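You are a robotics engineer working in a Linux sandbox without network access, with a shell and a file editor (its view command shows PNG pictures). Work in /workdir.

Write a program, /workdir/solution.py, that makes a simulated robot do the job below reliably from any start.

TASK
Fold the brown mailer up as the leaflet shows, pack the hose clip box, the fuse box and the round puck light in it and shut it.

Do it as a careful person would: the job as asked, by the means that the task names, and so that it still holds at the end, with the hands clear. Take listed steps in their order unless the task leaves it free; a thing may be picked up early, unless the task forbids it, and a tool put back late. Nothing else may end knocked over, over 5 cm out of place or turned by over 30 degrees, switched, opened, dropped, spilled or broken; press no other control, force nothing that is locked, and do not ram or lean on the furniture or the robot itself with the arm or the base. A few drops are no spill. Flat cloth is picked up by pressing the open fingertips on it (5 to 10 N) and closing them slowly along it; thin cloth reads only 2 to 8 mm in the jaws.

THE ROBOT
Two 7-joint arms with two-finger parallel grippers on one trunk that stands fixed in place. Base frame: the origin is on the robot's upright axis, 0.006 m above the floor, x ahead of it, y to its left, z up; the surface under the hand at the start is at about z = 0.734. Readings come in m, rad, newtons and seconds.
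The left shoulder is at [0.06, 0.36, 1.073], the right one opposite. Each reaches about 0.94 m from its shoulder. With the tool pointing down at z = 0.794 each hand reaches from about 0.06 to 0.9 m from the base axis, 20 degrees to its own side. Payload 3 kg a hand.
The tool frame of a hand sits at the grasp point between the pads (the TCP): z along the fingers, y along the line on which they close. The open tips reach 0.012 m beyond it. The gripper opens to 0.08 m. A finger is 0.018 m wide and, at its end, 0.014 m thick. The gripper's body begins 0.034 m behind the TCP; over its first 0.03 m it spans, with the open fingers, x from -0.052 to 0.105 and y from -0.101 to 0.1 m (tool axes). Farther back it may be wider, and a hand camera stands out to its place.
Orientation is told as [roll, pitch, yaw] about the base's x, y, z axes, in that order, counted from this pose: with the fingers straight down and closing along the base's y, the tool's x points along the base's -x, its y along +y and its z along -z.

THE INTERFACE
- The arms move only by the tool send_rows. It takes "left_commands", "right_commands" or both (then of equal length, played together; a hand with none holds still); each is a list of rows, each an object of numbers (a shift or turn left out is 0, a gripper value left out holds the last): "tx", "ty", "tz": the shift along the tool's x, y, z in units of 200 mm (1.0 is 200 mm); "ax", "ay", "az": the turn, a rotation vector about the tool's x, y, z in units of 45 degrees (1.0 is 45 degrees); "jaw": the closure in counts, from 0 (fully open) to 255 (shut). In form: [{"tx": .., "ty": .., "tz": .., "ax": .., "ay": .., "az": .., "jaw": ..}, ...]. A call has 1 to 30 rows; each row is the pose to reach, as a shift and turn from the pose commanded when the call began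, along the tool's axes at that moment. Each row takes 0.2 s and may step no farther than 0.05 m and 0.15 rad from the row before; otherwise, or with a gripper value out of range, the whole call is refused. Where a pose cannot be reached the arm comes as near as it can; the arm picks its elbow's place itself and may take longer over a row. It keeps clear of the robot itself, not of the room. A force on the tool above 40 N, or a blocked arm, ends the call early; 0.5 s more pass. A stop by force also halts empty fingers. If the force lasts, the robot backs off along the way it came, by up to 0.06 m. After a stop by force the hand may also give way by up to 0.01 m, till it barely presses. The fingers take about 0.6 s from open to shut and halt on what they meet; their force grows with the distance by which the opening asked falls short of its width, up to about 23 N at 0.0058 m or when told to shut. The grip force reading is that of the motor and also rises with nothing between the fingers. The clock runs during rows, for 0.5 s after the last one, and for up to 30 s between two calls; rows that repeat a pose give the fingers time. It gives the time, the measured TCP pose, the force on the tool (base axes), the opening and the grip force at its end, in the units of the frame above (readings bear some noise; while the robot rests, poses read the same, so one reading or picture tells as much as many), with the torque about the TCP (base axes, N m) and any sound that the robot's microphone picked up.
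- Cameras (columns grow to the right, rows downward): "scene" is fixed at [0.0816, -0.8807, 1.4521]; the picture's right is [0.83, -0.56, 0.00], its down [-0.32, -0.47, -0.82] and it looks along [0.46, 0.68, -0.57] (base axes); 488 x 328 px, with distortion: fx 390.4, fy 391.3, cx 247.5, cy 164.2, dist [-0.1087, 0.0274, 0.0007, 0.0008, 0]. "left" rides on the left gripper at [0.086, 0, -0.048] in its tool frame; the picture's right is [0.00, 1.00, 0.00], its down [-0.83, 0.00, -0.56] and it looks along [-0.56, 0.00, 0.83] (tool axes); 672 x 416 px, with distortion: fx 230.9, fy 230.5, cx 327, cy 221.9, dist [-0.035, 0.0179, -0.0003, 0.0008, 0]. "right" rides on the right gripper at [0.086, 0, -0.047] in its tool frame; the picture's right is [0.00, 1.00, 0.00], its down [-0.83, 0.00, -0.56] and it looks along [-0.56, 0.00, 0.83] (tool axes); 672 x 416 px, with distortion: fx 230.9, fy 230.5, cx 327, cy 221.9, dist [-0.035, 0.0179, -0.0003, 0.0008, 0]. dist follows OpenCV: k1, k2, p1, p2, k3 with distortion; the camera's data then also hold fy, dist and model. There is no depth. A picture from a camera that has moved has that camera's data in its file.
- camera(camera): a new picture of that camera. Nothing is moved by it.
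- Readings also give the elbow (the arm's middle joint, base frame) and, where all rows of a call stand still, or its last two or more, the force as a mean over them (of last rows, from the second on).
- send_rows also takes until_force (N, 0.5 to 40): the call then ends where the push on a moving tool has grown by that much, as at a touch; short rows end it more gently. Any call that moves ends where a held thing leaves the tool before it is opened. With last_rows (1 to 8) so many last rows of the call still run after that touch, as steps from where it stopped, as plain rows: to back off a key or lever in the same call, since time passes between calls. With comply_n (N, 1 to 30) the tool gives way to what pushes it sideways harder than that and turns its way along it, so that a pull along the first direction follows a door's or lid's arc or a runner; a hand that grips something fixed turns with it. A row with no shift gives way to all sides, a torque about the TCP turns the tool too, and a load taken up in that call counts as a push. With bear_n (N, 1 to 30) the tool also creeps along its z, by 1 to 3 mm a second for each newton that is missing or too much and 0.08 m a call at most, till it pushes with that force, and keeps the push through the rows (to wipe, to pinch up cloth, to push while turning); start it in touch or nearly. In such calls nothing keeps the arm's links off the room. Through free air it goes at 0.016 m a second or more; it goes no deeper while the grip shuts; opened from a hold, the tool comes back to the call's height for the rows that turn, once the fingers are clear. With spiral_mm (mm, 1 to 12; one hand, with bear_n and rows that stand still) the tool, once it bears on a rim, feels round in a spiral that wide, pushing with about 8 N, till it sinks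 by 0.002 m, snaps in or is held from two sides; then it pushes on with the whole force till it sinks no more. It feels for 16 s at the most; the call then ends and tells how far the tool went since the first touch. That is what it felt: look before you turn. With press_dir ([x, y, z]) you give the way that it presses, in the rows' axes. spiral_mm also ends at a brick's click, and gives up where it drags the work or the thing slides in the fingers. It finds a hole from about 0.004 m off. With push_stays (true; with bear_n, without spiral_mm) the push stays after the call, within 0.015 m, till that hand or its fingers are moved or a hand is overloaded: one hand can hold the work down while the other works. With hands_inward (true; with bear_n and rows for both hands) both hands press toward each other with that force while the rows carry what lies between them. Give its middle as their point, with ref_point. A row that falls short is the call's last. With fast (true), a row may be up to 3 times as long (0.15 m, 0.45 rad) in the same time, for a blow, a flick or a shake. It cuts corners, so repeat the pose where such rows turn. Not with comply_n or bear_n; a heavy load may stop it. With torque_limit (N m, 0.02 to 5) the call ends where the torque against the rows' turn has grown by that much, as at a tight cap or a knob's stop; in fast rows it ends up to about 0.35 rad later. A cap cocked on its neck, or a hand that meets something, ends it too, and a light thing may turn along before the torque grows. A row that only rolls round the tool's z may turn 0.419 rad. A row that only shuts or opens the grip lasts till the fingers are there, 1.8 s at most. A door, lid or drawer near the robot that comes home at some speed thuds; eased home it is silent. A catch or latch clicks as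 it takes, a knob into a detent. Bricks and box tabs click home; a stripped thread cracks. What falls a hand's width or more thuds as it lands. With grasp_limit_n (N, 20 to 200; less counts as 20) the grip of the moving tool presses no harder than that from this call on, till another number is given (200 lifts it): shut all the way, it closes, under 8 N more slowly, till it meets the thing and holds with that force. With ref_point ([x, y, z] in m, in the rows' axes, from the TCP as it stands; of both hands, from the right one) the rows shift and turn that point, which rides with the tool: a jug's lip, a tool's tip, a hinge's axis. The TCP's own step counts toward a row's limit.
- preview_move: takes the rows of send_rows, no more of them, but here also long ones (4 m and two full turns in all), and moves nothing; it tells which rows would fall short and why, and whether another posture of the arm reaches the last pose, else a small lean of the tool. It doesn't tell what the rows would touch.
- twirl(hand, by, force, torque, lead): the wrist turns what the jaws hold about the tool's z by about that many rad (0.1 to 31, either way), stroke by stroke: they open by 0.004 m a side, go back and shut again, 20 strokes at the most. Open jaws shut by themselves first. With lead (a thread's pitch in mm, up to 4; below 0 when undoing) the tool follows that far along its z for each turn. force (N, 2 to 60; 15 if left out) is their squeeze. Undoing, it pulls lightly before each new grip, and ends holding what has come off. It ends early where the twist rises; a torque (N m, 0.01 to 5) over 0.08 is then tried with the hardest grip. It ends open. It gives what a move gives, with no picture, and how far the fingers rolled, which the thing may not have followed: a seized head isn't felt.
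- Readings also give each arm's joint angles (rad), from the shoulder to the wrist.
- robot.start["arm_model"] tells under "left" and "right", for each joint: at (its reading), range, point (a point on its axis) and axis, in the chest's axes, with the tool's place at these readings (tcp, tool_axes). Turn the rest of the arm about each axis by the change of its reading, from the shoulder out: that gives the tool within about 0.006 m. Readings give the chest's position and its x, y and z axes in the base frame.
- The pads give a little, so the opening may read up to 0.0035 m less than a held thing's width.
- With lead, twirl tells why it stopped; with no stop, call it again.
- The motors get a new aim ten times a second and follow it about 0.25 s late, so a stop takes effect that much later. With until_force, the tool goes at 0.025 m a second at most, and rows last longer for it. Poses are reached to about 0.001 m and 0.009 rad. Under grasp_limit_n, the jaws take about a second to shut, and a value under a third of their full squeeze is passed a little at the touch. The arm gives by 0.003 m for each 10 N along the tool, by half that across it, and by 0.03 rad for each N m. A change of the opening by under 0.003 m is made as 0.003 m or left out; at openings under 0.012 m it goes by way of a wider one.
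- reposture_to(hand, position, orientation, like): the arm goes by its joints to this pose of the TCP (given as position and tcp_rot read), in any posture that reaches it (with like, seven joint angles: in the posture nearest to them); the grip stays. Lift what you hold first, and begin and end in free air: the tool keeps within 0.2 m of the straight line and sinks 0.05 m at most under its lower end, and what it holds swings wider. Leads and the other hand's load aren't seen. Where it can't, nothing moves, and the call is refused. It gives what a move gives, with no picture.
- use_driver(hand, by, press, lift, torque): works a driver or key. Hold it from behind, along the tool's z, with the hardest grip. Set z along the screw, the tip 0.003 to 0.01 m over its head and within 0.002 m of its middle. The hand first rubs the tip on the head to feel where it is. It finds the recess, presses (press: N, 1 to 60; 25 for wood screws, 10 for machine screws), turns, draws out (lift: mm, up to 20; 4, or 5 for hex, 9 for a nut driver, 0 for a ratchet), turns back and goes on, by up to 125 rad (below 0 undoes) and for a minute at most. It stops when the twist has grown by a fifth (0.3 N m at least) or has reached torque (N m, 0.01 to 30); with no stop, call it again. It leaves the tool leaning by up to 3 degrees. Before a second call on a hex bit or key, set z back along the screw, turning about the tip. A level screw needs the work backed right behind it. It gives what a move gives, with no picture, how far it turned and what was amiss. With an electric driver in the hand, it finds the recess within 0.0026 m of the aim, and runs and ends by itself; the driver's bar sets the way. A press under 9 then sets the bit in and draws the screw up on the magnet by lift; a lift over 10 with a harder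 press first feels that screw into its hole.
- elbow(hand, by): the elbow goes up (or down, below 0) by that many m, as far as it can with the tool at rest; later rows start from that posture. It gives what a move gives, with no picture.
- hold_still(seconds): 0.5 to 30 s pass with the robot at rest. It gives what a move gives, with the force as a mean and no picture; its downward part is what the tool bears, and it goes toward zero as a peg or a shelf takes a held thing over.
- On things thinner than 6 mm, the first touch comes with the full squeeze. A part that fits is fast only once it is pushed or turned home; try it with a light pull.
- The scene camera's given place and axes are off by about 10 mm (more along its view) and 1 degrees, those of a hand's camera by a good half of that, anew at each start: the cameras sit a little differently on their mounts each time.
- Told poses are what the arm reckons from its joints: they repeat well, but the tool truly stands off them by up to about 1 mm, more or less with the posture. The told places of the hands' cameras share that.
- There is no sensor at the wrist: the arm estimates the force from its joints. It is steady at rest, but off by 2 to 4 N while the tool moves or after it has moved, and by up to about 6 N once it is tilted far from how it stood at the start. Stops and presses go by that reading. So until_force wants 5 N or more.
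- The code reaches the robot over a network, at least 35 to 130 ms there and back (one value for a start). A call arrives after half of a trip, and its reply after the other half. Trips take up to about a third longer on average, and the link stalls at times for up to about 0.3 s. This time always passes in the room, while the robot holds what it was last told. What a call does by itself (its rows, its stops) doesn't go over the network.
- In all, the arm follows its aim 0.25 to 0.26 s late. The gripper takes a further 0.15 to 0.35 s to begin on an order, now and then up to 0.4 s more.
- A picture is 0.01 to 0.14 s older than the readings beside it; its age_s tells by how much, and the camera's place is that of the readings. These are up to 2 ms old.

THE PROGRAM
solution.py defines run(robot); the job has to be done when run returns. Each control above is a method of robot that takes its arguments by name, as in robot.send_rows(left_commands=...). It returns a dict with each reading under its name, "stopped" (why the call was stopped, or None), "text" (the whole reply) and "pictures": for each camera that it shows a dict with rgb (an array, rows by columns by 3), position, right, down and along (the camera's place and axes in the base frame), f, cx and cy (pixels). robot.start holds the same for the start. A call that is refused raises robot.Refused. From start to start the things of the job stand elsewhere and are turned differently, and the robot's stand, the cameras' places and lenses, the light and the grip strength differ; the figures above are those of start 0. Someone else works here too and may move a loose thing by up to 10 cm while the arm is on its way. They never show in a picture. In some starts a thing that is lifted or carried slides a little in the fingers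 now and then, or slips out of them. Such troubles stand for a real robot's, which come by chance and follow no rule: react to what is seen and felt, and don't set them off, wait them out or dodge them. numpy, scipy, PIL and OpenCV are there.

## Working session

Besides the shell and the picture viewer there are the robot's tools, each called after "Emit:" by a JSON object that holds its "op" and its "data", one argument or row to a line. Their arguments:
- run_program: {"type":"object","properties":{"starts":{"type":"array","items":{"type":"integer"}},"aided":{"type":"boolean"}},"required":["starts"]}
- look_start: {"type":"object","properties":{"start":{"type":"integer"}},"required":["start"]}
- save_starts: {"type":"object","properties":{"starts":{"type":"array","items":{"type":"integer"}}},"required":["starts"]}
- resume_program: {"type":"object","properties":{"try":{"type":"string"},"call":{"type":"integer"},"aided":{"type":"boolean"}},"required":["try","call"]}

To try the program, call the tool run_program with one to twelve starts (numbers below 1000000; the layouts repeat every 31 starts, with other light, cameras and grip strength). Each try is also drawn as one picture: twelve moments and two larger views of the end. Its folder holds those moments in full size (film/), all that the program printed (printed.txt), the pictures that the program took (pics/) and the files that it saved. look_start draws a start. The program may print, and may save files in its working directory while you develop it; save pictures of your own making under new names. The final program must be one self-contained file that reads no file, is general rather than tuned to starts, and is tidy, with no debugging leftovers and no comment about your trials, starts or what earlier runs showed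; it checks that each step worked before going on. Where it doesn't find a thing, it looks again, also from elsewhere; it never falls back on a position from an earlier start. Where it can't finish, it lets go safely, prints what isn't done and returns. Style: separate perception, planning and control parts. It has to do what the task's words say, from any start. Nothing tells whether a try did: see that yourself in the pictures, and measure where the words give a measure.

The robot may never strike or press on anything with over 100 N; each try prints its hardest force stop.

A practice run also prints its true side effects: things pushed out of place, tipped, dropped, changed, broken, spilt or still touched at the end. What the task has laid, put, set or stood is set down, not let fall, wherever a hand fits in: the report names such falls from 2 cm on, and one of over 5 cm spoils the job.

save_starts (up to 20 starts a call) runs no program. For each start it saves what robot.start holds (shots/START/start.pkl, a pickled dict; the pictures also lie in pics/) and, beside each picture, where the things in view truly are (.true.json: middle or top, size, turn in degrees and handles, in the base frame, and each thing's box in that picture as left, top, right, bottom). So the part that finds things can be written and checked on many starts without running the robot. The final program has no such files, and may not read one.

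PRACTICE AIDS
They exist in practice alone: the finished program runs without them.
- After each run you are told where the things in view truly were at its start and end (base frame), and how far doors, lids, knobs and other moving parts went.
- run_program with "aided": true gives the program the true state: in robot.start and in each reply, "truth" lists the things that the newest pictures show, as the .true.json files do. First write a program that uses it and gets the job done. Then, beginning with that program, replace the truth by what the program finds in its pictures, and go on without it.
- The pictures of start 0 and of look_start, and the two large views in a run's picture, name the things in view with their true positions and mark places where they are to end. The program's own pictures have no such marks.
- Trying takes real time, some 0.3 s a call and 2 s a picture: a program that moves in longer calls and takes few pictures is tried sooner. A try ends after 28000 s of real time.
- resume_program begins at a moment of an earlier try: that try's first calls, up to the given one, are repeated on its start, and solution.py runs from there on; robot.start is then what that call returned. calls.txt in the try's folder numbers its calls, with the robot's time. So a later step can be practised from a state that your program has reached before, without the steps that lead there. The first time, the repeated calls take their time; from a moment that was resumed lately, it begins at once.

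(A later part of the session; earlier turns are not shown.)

View /workdir/pics/sheet0.png

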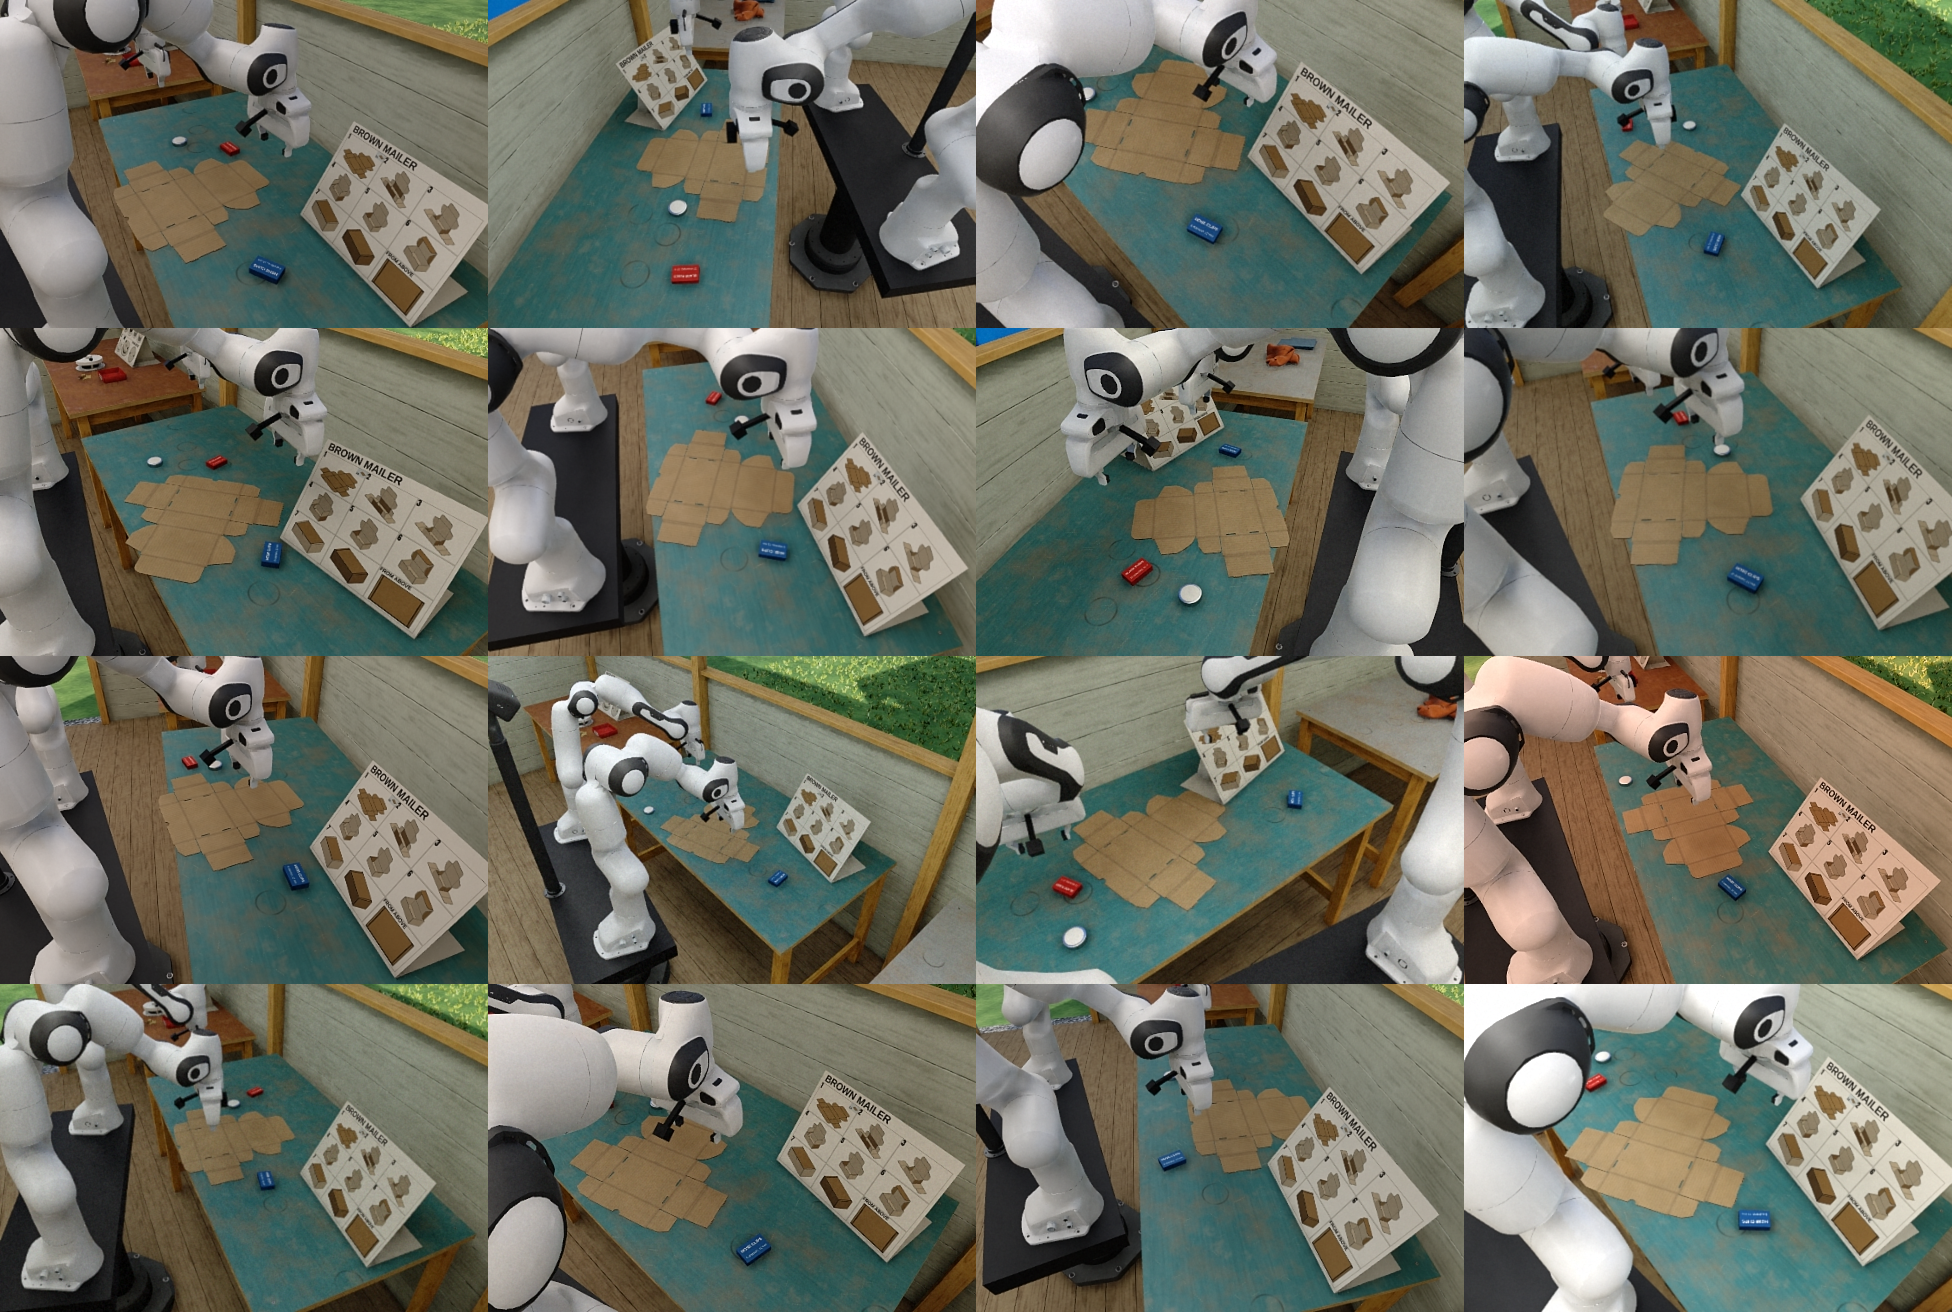

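View /workdir/pics/sheet1.png

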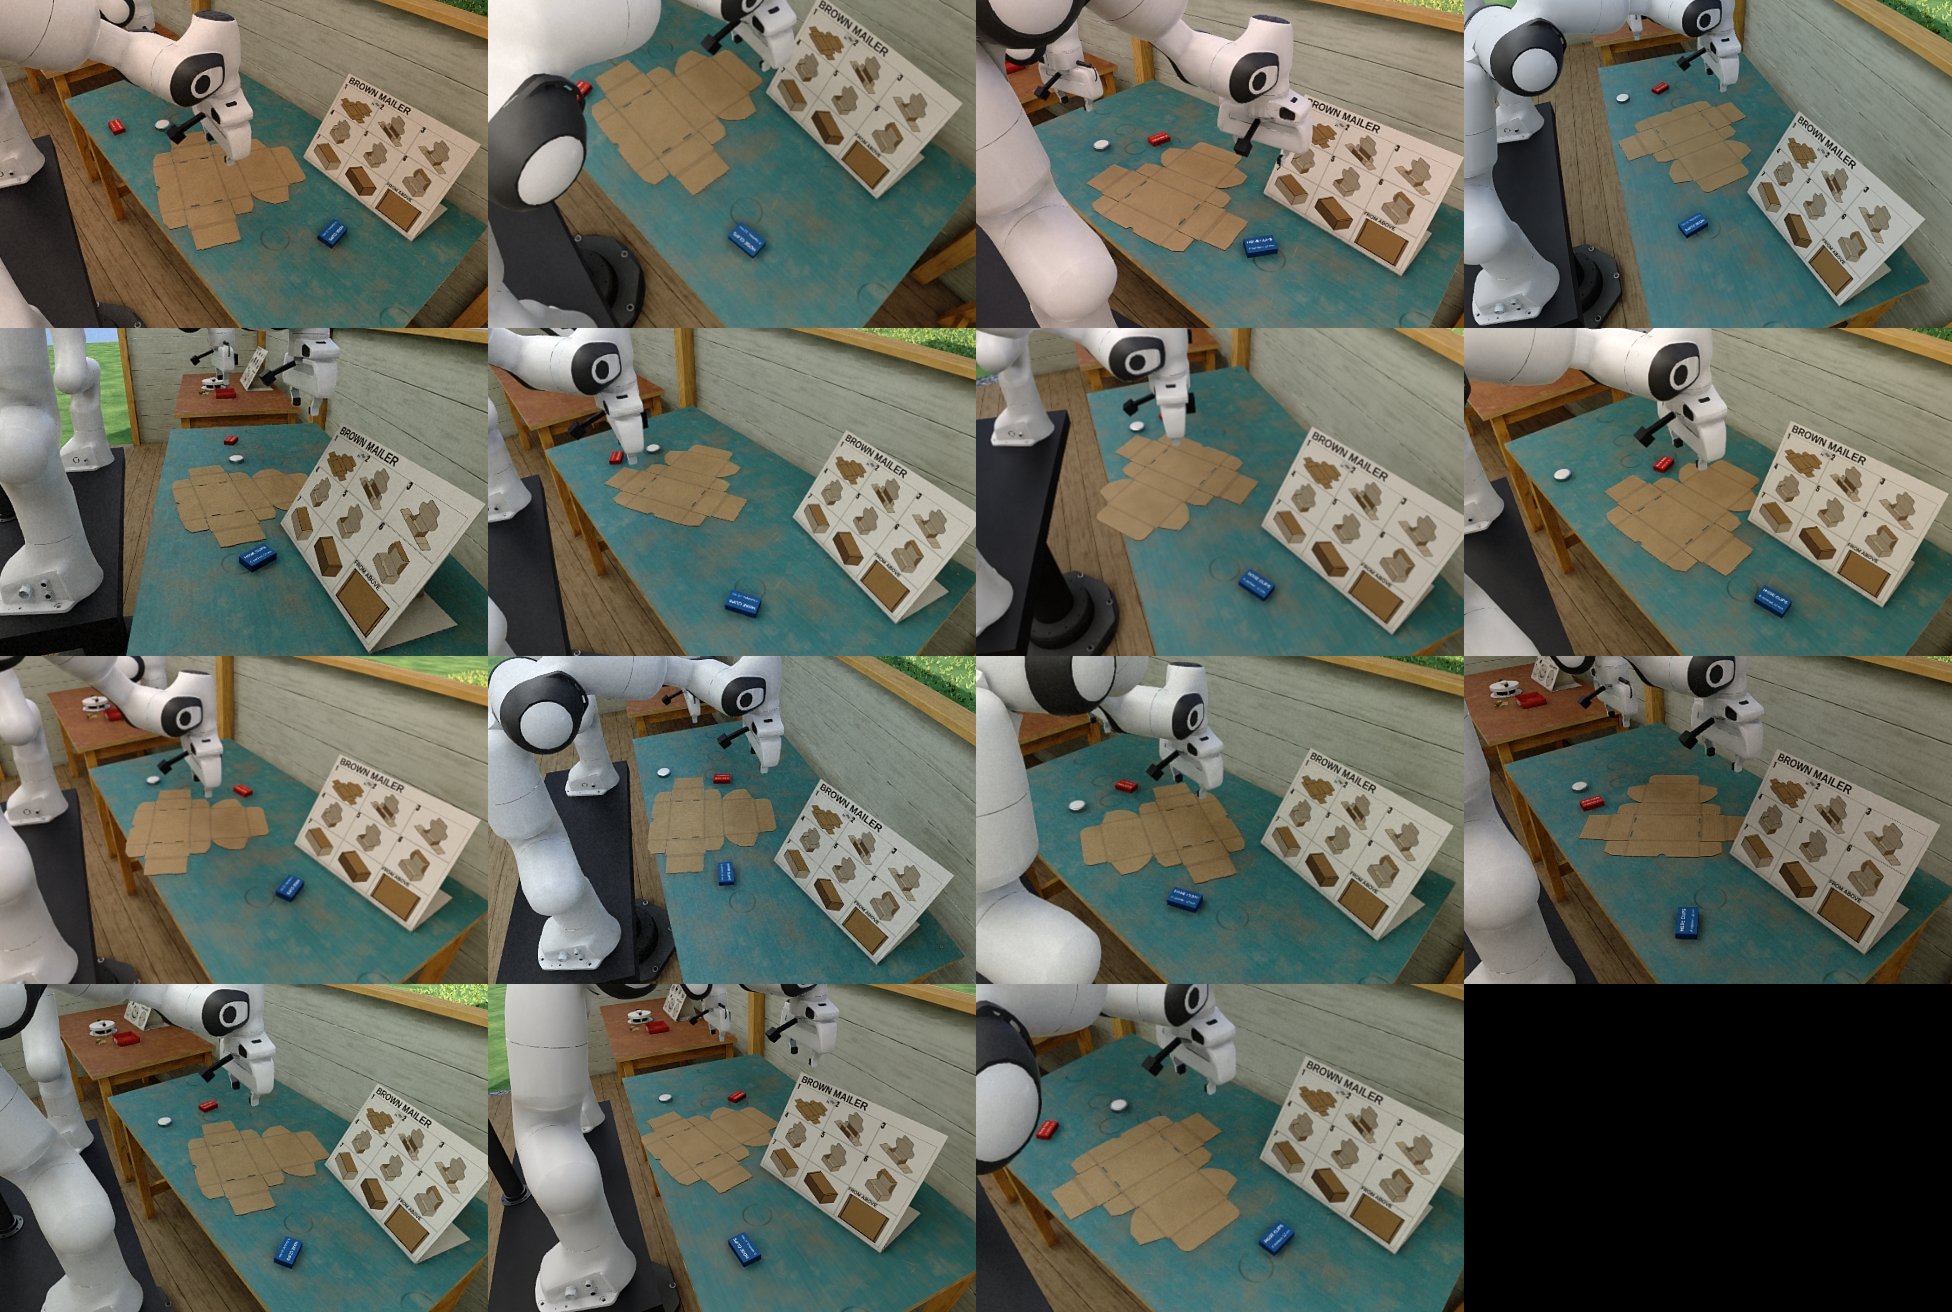

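```bash
cd /workdir && python3 - <<'E'
import json
names={}
for s in range(31):
    for c in ['scene','left','right']:
        for t in json.load(open(f'shots/{s}/pics/000_{c}.true.json'))['things']:
            names.setdefault(t['name'],[]).append((s,t))
for n,v in names.items():
    print(n,len(v),v[0])
E
```

```text
brown mailer 93 (0, {'name': 'brown mailer', 'centre': [0.378, 0.01, 0.735], 'size': [0.206, 0.128, 0.003], 'yaw': -90.0, 'tilt': 0, 'foot_top_z': [0.734, 0.737], 'box': [135, 180, 203, 232]})
hose clip box 93 (0, {'name': 'hose clip box', 'centre': [0.471, -0.367, 0.743], 'size': [0.075, 0.046, 0.019], 'yaw': 117.0, 'tilt': 0, 'foot_top_z': [0.734, 0.753], 'box': [249, 255, 286, 285]})
brown mailer inside 93 (0, {'name': 'brown mailer inside', 'top': [0.382, 0.01, 0.737], 'size': [0.162, 0.101], 'yaw': -90.0})
fuse box 93 (0, {'name': 'fuse box', 'centre': [0.691, 0.17, 0.743], 'size': [0.068, 0.042, 0.018], 'yaw': -87.0, 'tilt': 0, 'foot_top_z': [0.734, 0.752], 'box': [220, 142, 240, 156]})
round puck light 93 (0, {'name': 'round puck light', 'centre': [0.561, 0.322, 0.743], 'size': [0.056, 0.056, 0.018], 'yaw': 107.0, 'tilt': 0, 'foot_top_z': [0.734, 0.752], 'box': [172, 136, 187, 147]})
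brown mailer right lid wing 54 (0, {'name': 'brown mailer right lid wing', 'centre': [0.573, -0.109, 0.735], 'handles': [[0.586, -0.134, 0.735]], 'moves': 'turns', 'axis': [-1.0, 0.0, 0.0], 'pivot': [0.571, -0.083, 0.735], 'now': 0.0, 'shut_open': [90.0, 0.0], 'box': [223, 191, 261, 210]})
brown mailer right back ear 81 (0, {'name': 'brown mailer right back ear', 'centre': [0.474, -0.119, 0.735], 'handles': [[0.47, -0.143, 0.735]], 'moves': 'turns', 'axis': [-1.0, 0.0, 0.0], 'pivot': [0.477, -0.091, 0.735], 'now': 0.0, 'shut_open': [90.0, 0.0], 'box': [204, 206, 228, 226]})
brown mailer left inner wall 69 (0, {'name': 'brown mailer left inner wall', 'centre': [0.379, 0.221, 0.735], 'handles': [[0.379, 0.247, 0.735]], 'moves': 'turns', 'axis': [1.0, 0.0, 0.0], 'pivot': [0.379, 0.188, 0.735], 'now': 0.0, 'shut_open': [90.0, 0.0], 'box': [124, 161, 164, 181]})
brown mailer left wall top 72 (0, {'name': 'brown mailer left wall top', 'centre': [0.379, 0.185, 0.735], 'moves': 'turns', 'axis': [1.0, 0.0, 0.0], 'pivot': [0.379, 0.181, 0.735], 'now': 0.0, 'shut_open': [90.0, 0.0], 'box': [129, 169, 164, 182]})
brown mailer left back ear 81 (0, {'name': 'brown mailer left back ear', 'centre': [0.475, 0.138, 0.735], 'handles': [[0.472, 0.161, 0.735]], 'moves': 'turns', 'axis': [1.0, 0.0, 0.0], 'pivot': [0.477, 0.109, 0.735], 'now': 0.0, 'shut_open': [90.0, 0.0], 'box': [168, 167, 192, 180]})
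brown mailer right inner wall 60 (0, {'name': 'brown mailer right inner wall', 'centre': [0.377, -0.202, 0.735], 'handles': [[0.377, -0.228, 0.735]], 'moves': 'turns', 'axis': [-1.0, 0.0, 0.0], 'pivot': [0.378, -0.168, 0.735], 'now': 0.0, 'shut_open': [90.0, 0.0], 'box': [173, 230, 227, 264]})
mailer leaflet 39 (0, {'name': 'mailer leaflet', 'centre': [0.748, -0.466, 0.866], 'size': [0.42, 0.193, 0.265], 'yaw': -96.0, 'tilt': 0, 'foot_top_z': [0.734, 0.999], 'box': [300, 121, 497, 330]})
brown mailer left outer wall 81 (0, {'name': 'brown mailer left outer wall', 'centre': [0.379, 0.147, 0.735], 'moves': 'turns', 'axis': [1.0, 0.0, 0.0], 'pivot': [0.379, 0.113, 0.735], 'now': 0.0, 'shut_open': [90.0, 0.0], 'box': [129, 169, 174, 193]})
brown mailer right wall top 66 (0, {'name': 'brown mailer right wall top', 'centre': [0.378, -0.165, 0.735], 'moves': 'turns', 'axis': [-1.0, 0.0, 0.0], 'pivot': [0.378, -0.162, 0.735], 'now': 0.0, 'shut_open': [90.0, 0.0], 'box': [173, 228, 215, 248]})
brown mailer left lid wing 57 (0, {'name': 'brown mailer left lid wing', 'centre': [0.574, 0.126, 0.735], 'handles': [[0.587, 0.152, 0.735]], 'moves': 'turns', 'axis': [1.0, 0.0, 0.0], 'pivot': [0.571, 0.101, 0.735], 'now': 0.0, 'shut_open': [90.0, 0.0], 'box': [194, 158, 224, 175]})
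brown mailer lid 54 (0, {'name': 'brown mailer lid', 'centre': [0.573, 0.009, 0.735], 'moves': 'turns', 'axis': [0.0, -1.0, 0.0], 'pivot': [0.51, 0.009, 0.735], 'now': -0.0, 'shut_open': [90.0, 0.0], 'box': [195, 163, 257, 205]})
brown mailer left front ear 45 (1, {'name': 'brown mailer left front ear', 'centre': [0.473, 0.153, 0.749], 'handles': [[0.483, 0.174, 0.749]], 'moves': 'turns', 'axis': [0.97, -0.24, 0.0], 'pivot': [0.464, 0.125, 0.749], 'now': -0.0, 'shut_open': [90.0, 0.0], 'box': [255, 185, 276, 202]})
brown mailer front wall 42 (1, {'name': 'brown mailer front wall', 'centre': [0.441, 0.028, 0.749], 'moves': 'turns', 'axis': [0.24, 0.97, 0.0], 'pivot': [0.474, 0.02, 0.749], 'now': 0.0, 'shut_open': [90.0, 0.0], 'box': [256, 147, 282, 188]})
brown mailer right outer wall 66 (2, {'name': 'brown mailer right outer wall', 'centre': [0.598, -0.218, 0.744], 'moves': 'turns', 'axis': [-0.9, -0.44, 0.0], 'pivot': [0.583, -0.187, 0.744], 'now': 0.0, 'shut_open': [90.0, 0.0], 'box': [210, 127, 246, 168]})
brown mailer right front ear 63 (2, {'name': 'brown mailer right front ear', 'centre': [0.507, -0.253, 0.744], 'handles': [[0.521, -0.272, 0.744]], 'moves': 'turns', 'axis': [-0.9, -0.44, 0.0], 'pivot': [0.493, -0.228, 0.744], 'now': -0.0, 'shut_open': [90.0, 0.0], 'box': [202, 163, 229, 185]})
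brown mailer back wall 60 (3, {'name': 'brown mailer back wall', 'centre': [0.535, -0.019, 0.751], 'moves': 'turns', 'axis': [-0.67, 0.74, 0.0], 'pivot': [0.561, 0.004, 0.751], 'now': -0.0, 'shut_open': [90.0, 0.0], 'box': [170, 170, 225, 203]})
brown mailer tuck flap 33 (3, {'name': 'brown mailer tuck flap', 'centre': [0.396, -0.146, 0.751], 'handles': [[0.379, -0.161, 0.751]], 'moves': 'turns', 'axis': [-0.67, 0.74, 0.0], 'pivot': [0.419, -0.126, 0.751], 'now': -0.0, 'shut_open': [90.0, 0.0], 'box': [140, 204, 189, 236]})
```

```bash
mkdir -p /workdir/dev && cd /workdir && cat > dev/base0.py <<'E'
import math, time, pickle
import numpy as np
import cv2
from scipy.spatial.transform import Rotation as Rot, Slerp
R0 = np.diag([-1.0, 1.0, -1.0])
def rpy2R(r): return Rot.from_euler('xyz', r).as_matrix() @ R0
def R2rpy(R): return Rot.from_matrix(R @ R0.T).as_euler('xyz')
def ori(roll=0,pitch=0,yaw=0): return rpy2R(np.radians([roll,pitch,yaw]))
class Bot:
    def __init__(s, robot):
        s.r=robot; s.last=robot.start
        s.cmd={h:s.meas(h) for h in ('left','right')}
    def meas(s,h): return np.array(s.last[h+'_position']), rpy2R(s.last[h+'_tcp_rot'])
    def go(s, jaw={}, step=0.04, rstep=0.13, opts={}, **T):
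        n=1
        for h,(p,R) in T.items():
            p0,Rc=s.cmd[h]
            n=max(n,math.ceil(np.linalg.norm(np.array(p)-p0)/step),math.ceil(np.linalg.norm(Rot.from_matrix(Rc.T@R).as_rotvec())/rstep))
        P={}
        for h,(p,R) in T.items():
            p0,Rc=s.cmd[h]; rv=Rot.from_matrix(Rc.T@R).as_rotvec()
            P[h]=[(p0+(np.array(p)-p0)*i/n, Rc@Rot.from_rotvec(rv*i/n).as_matrix()) for i in range(1,n+1)]
        for a in range(0,n,30):
            kw={}
            for h in P:
                p0,Rc=s.cmd[h]; rows=[]
                for p,R in P[h][a:a+30]:
                    t=Rc.T@(p-p0)/0.2; w=Rot.from_matrix(Rc.T@R).as_rotvec()/(math.pi/4)
                    row=dict(zip(['tx','ty','tz','ax','ay','az'],map(float,[*t,*w])))
                    if h in jaw: row['jaw']=jaw[h]
                    rows.append(row)
                kw[h+'_commands']=rows
                s.cmd[h]=P[h][a:a+30][-1]
            s.last=s.r.send_rows(**kw,**opts)
            if s.last['stopped']:
                print('STOP',s.last['stopped'])
                for h in P: s.cmd[h]=s.meas(h)
                break
        return s.last
E
cat dev/base0.py > solution.py; cat >> solution.py <<'E'
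def run(robot):
    b=Bot(robot)
    print([a for a in dir(robot) if not a.startswith('_')])
    shots={}
    def pic(c,n):
        r=robot.camera(camera=c); shots[n]=r
        return r
    t0=time.time()
    r=b.go(left=([0.58,0.02,1.05],ori(0,34,0)), right=([0.55,-0.45,1.0],ori(0,-25,0)))
    print(r['text']); print(r.keys(), r['pictures'].keys(), time.time()-t0)
    r=pic('right','leaf'); print(r['text'], r.keys()); pic('left','blank')
    for i,(y,z) in enumerate([(-0.36,0.98),(-0.46,0.98),(-0.56,0.98)]):
        b.go(right=([0.71,y,z],ori(0,-25,0))); pic('right','leaf%d'%i)
    for i,(y,z) in enumerate([(-0.56,0.87),(-0.46,0.87),(-0.36,0.87)]):
        b.go(right=([0.66,y,z],ori(0,-25,0))); pic('right','leafb%d'%i)
    b.go(right=([0.5,-0.45,1.0],ori(0,0,0)))
    for i,(x,y) in enumerate([(0.40,0.13),(0.52,0.13),(0.68,0.1),(0.68,-0.06),(0.52,-0.1),(0.40,-0.1)]):
        b.go(left=([x-0.03,y,0.80],ori(0,34,0))); pic('left','b%d'%i)
    # look at the other gripper
    b.go(left=([0.45,0.2,1.0],ori(0,0,0)))
    b.go(left=([0.45,0.10,0.90],ori(0,-56,-90)), right=([0.45,-0.06,0.95],ori(0,0,0)), jaw={'right':255})
    print(b.last['text'])
    pic('left','g0'); pic('scene','s0')
    b.go(right=([0.45,-0.06,0.95],ori(0,0,90)))
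    pic('left','g1')
    b.go(right=([0.45,-0.06,0.95],ori(0,0,90)), jaw={'right':0})
    pic('left','g2')
    print(b.last['text'])
    pickle.dump(shots,open('shots.pkl','wb'))
E
```

```text
(no output)
```

Emit:
{"op": "run_program", "data": {
  "starts": [0],
  "aided": true
}}

```text
start 0: the program ran to its end; ended at 42 s after 36 calls; force stops 0; side effects: none; picture: runs/003_start0/film.png
truly, at the start (base frame, m): brown mailer middle [0.378, 0.01, 0.735], turned -90.0 degrees; hose clip box middle [0.471, -0.367, 0.743], turned 117.0 degrees; brown mailer inside top [0.382, 0.01, 0.737], turned -90.0 degrees; fuse box middle [0.691, 0.17, 0.743], turned -87.0 degrees; round puck light middle [0.561, 0.322, 0.743], turned 107.0 degrees; brown mailer right lid wing middle [0.573, -0.109, 0.735], turned to 0.0 degrees (shut 90.0, open 0.0); brown mailer right back ear middle [0.474, -0.119, 0.735], turned to 0.0 degrees (shut 90.0, open 0.0); brown mailer left inner wall middle [0.379, 0.221, 0.735], turned to 0.0 degrees (shut 90.0, open 0.0); brown mailer left wall top middle [0.379, 0.185, 0.735], turned to 0.0 degrees (shut 90.0, open 0.0); brown mailer left back ear middle [0.475, 0.138, 0.735], turned to 0.0 degrees (shut 90.0, open 0.0); brown mailer right inner wall middle [0.377, -0.202, 0.735], turned to 0.0 degrees (shut 90.0, open 0.0); mailer leaflet middle [0.748, -0.466, 0.866], turned -96.0 degrees; brown mailer left outer wall middle [0.379, 0.147, 0.735], turned to 0.0 degrees (shut 90.0, open 0.0); brown mailer right wall top middle [0.378, -0.165, 0.735], turned to 0.0 degrees (shut 90.0, open 0.0); brown mailer left lid wing middle [0.574, 0.126, 0.735], turned to 0.0 degrees (shut 90.0, open 0.0); brown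 mailer lid middle [0.573, 0.009, 0.735], turned to -0.0 degrees (shut 90.0, open 0.0)
truly, at the end (base frame, m): brown mailer middle [0.378, 0.01, 0.735], turned -90.0 degrees; hose clip box middle [0.471, -0.367, 0.743], turned 117.0 degrees; brown mailer inside top [0.382, 0.01, 0.737], turned -90.0 degrees; fuse box middle [0.691, 0.17, 0.743], turned -87.0 degrees; round puck light middle [0.561, 0.322, 0.743], turned 107.0 degrees; brown mailer left back ear middle [0.475, 0.138, 0.735], turned to 0.0 degrees (shut 90.0, open 0.0); brown mailer left outer wall middle [0.379, 0.147, 0.735], turned to 0.0 degrees (shut 90.0, open 0.0); brown mailer left wall top middle [0.379, 0.185, 0.735], turned to 0.0 degrees (shut 90.0, open 0.0); brown mailer left inner wall middle [0.379, 0.221, 0.735], turned to 0.0 degrees (shut 90.0, open 0.0); brown mailer left lid wing middle [0.574, 0.126, 0.735], turned to 0.0 degrees (shut 90.0, open 0.0); brown mailer back wall middle [0.476, 0.009, 0.735], turned to -0.0 degrees (shut 90.0, open 0.0); brown mailer right back ear middle [0.474, -0.119, 0.735], turned to 0.0 degrees (shut 90.0, open 0.0); brown mailer right outer wall middle [0.378, -0.128, 0.735], turned to 0.0 degrees (shut 90.0, open 0.0); brown mailer left front ear middle [0.282, 0.139, 0.735], turned to -0.0 degrees (shut 90.0, open 0.0); brown mailer right wall top middle [0.378, -0.165, 0.735], turned to 0.0 degrees (shut 90.0, open 0.0); brown mailer right lid wing middle [0.573, -0.109, 0.735], turned to 0.0 degrees (shut 90.0, open 0.0)
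truly, parts that move: brown mailer right lid wing turns from 90 (shut) to 0 (open) degrees: 0 at the start, 0 to 0 on the way, 0 at the end; brown mailer right back ear turns from 90 (shut) to 0 (open) degrees: 0 at the start, 0 to 0 on the way, 0 at the end; brown mailer left inner wall turns from 90 (shut) to 0 (open) degrees: 0 at the start, 0 to 0 on the way, 0 at the end; brown mailer left wall top turns from 90 (shut) to 0 (open) degrees: 0 at the start, 0 to 0 on the way, 0 at the end; brown mailer left back ear turns from 90 (shut) to 0 (open) degrees: 0 at the start, 0 to 0 on the way, 0 at the end; brown mailer right inner wall turns from 90 (shut) to 0 (open) degrees: 0 at the start, 0 to 0 on the way, 0 at the end; brown mailer left outer wall turns from 90 (shut) to 0 (open) degrees: 0 at the start, 0 to 0 on the way, 0 at the end; brown mailer right wall top turns from 90 (shut) to 0 (open) degrees: 0 at the start, 0 to 0 on the way, 0 at the end
 the tool's z of: [4.712, -1.571]
right joints allow a turn about the tool's z of: [2.618, -4.189]
chest position: [-0.0, -0.0001, 1.073]
chest axes: [[1.0, -0.0001, 0.0], [0.0001, 1.0, 0.0001], [0.0, -0.0001, 1.0]]
dict_keys(['stopped', 'text', 't', 'left_position', 'left_tcp_rot', 'left_wrist_force', 'left_moment', 'left_finger_gap', 'left_grasp_force', 'left_joint angles', 'left_elbow', 'right_position', 'right_tcp_rot', 'right_wrist_force', 'right_moment', 'right_finger_gap', 'right_grasp_force', 'right_joint angles', 'right_elbow', "left joints allow a turn about the tool's z of", "right joints allow a turn about the tool's z of", 'chest position', 'chest axes', 'truth', 'pictures']) dict_keys([]) 1.6855518817901611
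taken dict_keys(['stopped', 'text', 'taken', 'truth', 'pictures'])
t: 37.2
left_position: [0.4488, 0.1552, 0.9008]
left_tcp_rot: [0.007, -0.981, -1.576]
left_wrist_force: [0.4, -2.7, 1.7]
left_moment: [0.3, -0.07, 0.0]
left_finger_gap: 0.0802
left_grasp_force: 0.1
left_joint angles: [0.798, 0.077, -0.586, 2.609, 1.482, 0.993, -2.581]
left_elbow: [0.158, 0.3248, 1.3828]
right_position: [0.4503, -0.0597, 0.9501]
right_tcp_rot: [0.0, 0.003, 0.0]
right_wrist_force: [1.4, -1.0, 0.1]
right_moment: [-0.02, 0.09, -0.23]
right_finger_gap: 0.0
right_grasp_force: 18.1
right_joint angles: [0.648, 0.016, 0.007, 2.395, 0.002, 0.735, 0.654]
right_elbow: [0.129, -0.3071, 1.388]
left joints allow a turn about the tool's z of: [1.047, -4.538]
right joints allow a turn about the tool's z of: [1.396, -4.189]
chest position: [-0.0001, 0.0, 1.073]
chest axes: [[1.0, 0.0, 0.0001], [0.0, 1.0, 0.0001], [-0.0001, -0.0001, 1.0]]
t: 42.1
left_position: [0.449, 0.1555, 0.9006]
left_tcp_rot: [0.005, -0.981, -1.573]
left_wrist_force: [1.0, -1.6, 1.9]
left_mean force: [0.99, -1.71, 1.89]
left_moment: [0.28, -0.04, 0.03]
left_finger_gap: 0.0802
left_grasp_force: 0.1
left_joint angles: [0.798, 0.077, -0.586, 2.609, 1.482, 0.991, -2.58]
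left_elbow: [0.158, 0.3248, 1.3828]
right_position: [0.4501, -0.0597, 0.9498]
right_tcp_rot: [-0.002, 0.002, 1.576]
right_wrist_force: [1.4, -0.5, -1.0]
right_mean force: [1.37, -0.55, -0.93]
right_moment: [0.07, -0.04, -0.16]
right_finger_gap: 0.0802
right_grasp_force: 0.1
right_joint angles: [0.614, 0.014, 0.042, 2.398, -0.005, 0.73, -0.916]
right_elbow: [0.129, -0.3071, 1.388]
right joints allow a turn about the tool's z of: [2.967, -2.618]
chest position: [-0.0, 0.0, 1.073]
chest axes: [[1.0, 0.0, 0.0], [0.0, 1.0, 0.0], [0.0, 0.0, 1.0]]
```

```bash
cd /workdir/runs/003_start0; ls -R . | head -100; cat calls.txt | cut -c1-300; cat printed.txt | head -40
```

```text
.:
calls.txt
film
film.png
pics
printed.txt
shots.pkl
solution.py

./film:
00_0s.png
01_6s.png
02_6s.png
03_11s.png
04_17s.png
05_23s.png
06_23s.png
07_29s.png
08_37s.png
09_37s.png
10_37s.png
11_42s.png

./pics:
000_left.json
000_left.png
000_right.json
000_right.png
000_scene.json
000_scene.png
002_right.json
002_right.png
003_left.json
003_left.png
006_right.json
006_right.png
008_right.json
008_right.png
010_right.json
010_right.png
013_right.json
013_right.png
015_right.json
015_right.png
017_right.json
017_right.png
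021_left.json
021_left.png
024_left.json
024_left.png
026_left.json
026_left.png
028_left.json
028_left.png
031_left.json
031_left.png
033_left.json
033_left.png
037_left.json
037_left.png
038_scene.json
038_scene.png
040_left.json
040_left.png
042_left.json
042_left.png
1 2.9 s send_rows
2 3.0 s camera
3 3.1 s camera
4 5.5 s send_rows
5 5.7 s camera
6 7.6 s send_rows
7 7.7 s camera
8 9.1 s send_rows
9 9.2 s camera
10 11.3 s send_rows
11 11.4 s camera
12 13.3 s send_rows
13 13.4 s camera
14 14.8 s send_rows
15 14.9 s camera
16 17.4 s send_rows
17 20.6 s send_rows
18 20.7 s camera
19 22.6 s send_rows
20 22.7 s camera
21 24.3 s send_rows
22 24.4 s camera
23 26.6 s send_rows
24 26.7 s camera
25 28.9 s send_rows
26 29.0 s camera
27 30.9 s send_rows
28 31.0 s camera
29 33.6 s send_rows
30 37.2 s send_rows
31 37.3 s camera
32 37.4 s camera
33 40.6 s send_rows
34 40.7 s camera
35 42.1 s send_rows
36 42.2 s camera
['Refused', 'start']
t: 2.9
left_position: [0.5802, 0.0218, 1.0504]
left_tcp_rot: [-0.002, 0.593, 0.002]
left_wrist_force: [0.1, -0.5, 0.0]
left_moment: [0.0, -0.06, 0.09]
left_finger_gap: 0.0802
left_grasp_force: 0.1
left_joint angles: [0.293, 0.637, 0.278, 1.206, 0.145, 1.827, 0.562]
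left_elbow: [0.2949, 0.266, 1.2801]
right_position: [0.5507, -0.4478, 1.0005]
right_tcp_rot: [-0.005, -0.435, 0.003]
right_wrist_force: [-0.5, 0.0, -1.3]
right_moment: [-0.09, -0.34, -0.08]
right_finger_gap: 0.0802
right_grasp_force: 0.0
right_joint angles: [0.033, -0.178, -0.209, 2.632, 0.138, 0.257, -0.309]
right_elbow: [0.084, -0.376, 1.3978]
left joints allow a turn about the tool's z of: [4.712, -1.571]
right joints allow a turn about the tool's z of: [2.618, -4.189]
chest position: [-0.0, -0.0001, 1.073]
chest axes: [[1.0, -0.0001, 0.0], [0.0001, 1.0, 0.0001], [0.0, -0.0001, 1.0]]
dict_keys(['stopped', 'text', 't', 'left_position', 'left_tcp_rot', 'left_wrist_force', 'left_moment', 'left_finger_gap', 'left_grasp_force', 'left_joint angles', 'left_elbow', 'right_position', 'right_tcp_rot', 'right_wrist_force', 'right_moment', 'right_finger_gap', 'right_grasp_force', 'right_joint angles', 'right_elbow', "left joints allow a turn about the tool's z of", "right joints allow a turn about the tool's z of", 'chest position', 'chest axes', 'truth', 'pictures']) dict_keys([]) 1.6855518817901611
taken dict_keys(['stopped', 'text', 'taken', 'truth', 'pictures'])
t: 37.2
left_position: [0.4488, 0.1552, 0.9008]
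left_tcp_rot: [0.007, -0.981, -1.576]
left_wrist_force: [0.4, -2.7, 1.7]
left_moment: [0.3, -0.07, 0.0]
left_finger_gap: 0.0802
left_grasp_force: 0.1
left_joint angles: [0.798, 0.077, -0.586, 2.609, 1.482, 0.993, -2.581]
left_elbow: [0.158, 0.3248, 1.3828]
right_position: [0.4503, -0.0597, 0.9501]
right_tcp_rot: [0.0, 0.003, 0.0]
right_wrist_force: [1.4, -1.0, 0.1]
right_moment: [-0.02, 0.09, -0.23]
right_finger_gap: 0.0
right_grasp_force: 18.1
right_joint angles: [0.648, 0.016, 0.007, 2.395, 0.002, 0.735, 0.654]
```

View /workdir/runs/003_start0/film.png

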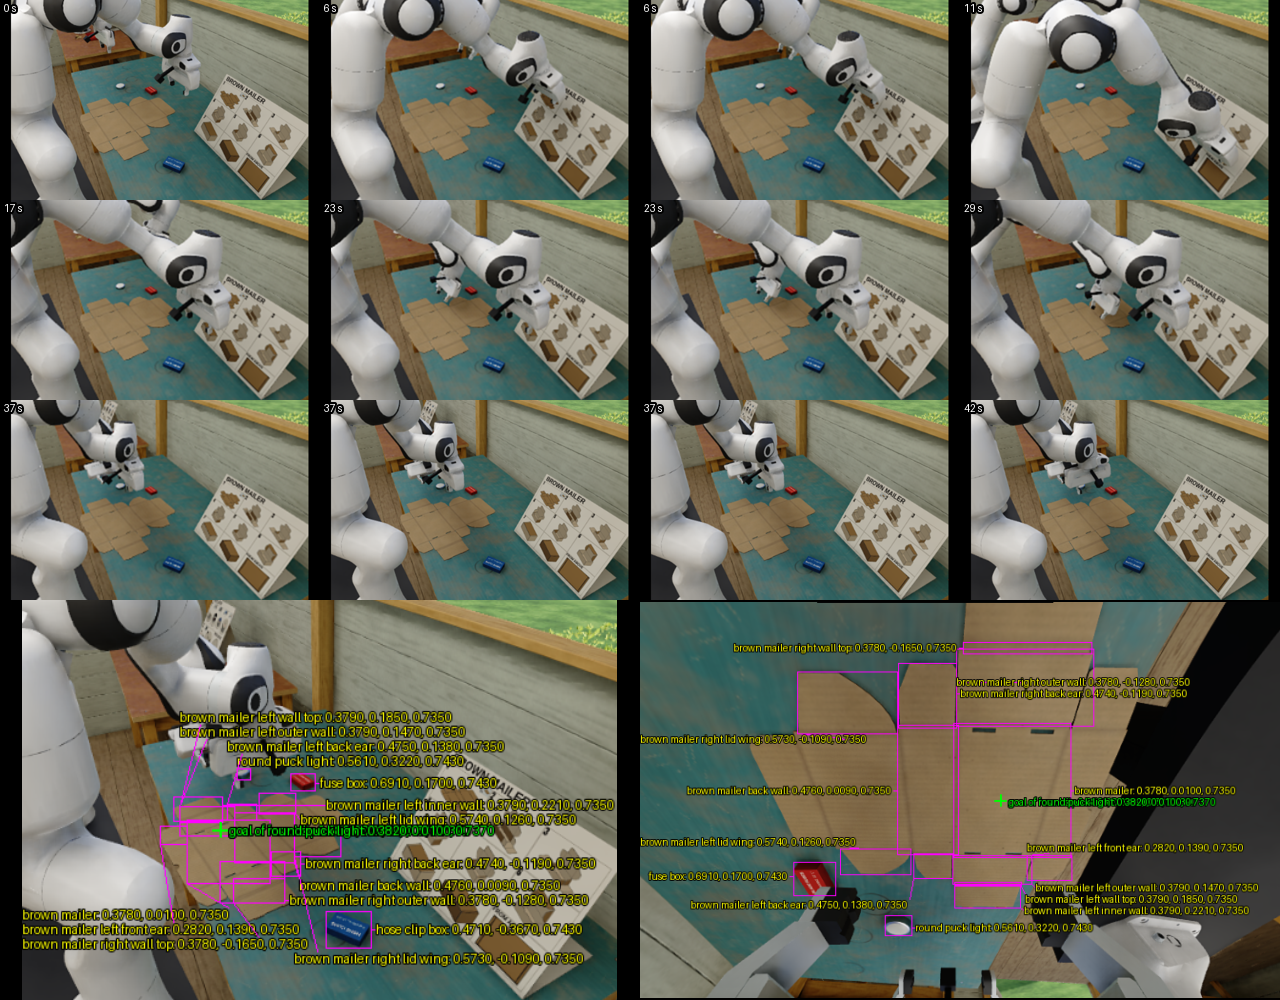

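```bash
cd /workdir && cat > dev/mont.py <<'E'
import sys
from PIL import Image
def mont(out,files,cols=2,scale=1.0,rot=0):
    ims=[Image.open(f).convert('RGB') for f in files]
    ims=[i.rotate(rot,expand=True) for i in ims]
    ims=[i.resize((int(i.width*scale),int(i.height*scale)),Image.LANCZOS) for i in ims]
    w=max(i.width for i in ims);h=max(i.height for i in ims)
    W=Image.new('RGB',(w*cols,h*((len(ims)+cols-1)//cols)))
    for k,i in enumerate(ims): W.paste(i,((k%cols)*w,(k//cols)*h))
    W.save(out)
if __name__=='__main__':
    mont(sys.argv[1],sys.argv[5:],int(sys.argv[2]),float(sys.argv[3]),int(sys.argv[4]))
E
P=runs/003_start0/pics; python3 dev/mont.py pics/a.png 2 1.5 180 $P/002_right.png $P/006_right.png $P/008_right.png $P/010_right.png $P/013_right.png $P/015_right.png $P/017_right.png;  python3 dev/mont.py pics/b.png 2 1.5 180 $P/003_left.png $P/037_left.png $P/040_left.png $P/042_left.png $P/021_left.png $P/026_left.png
```

```text
(no output)
```

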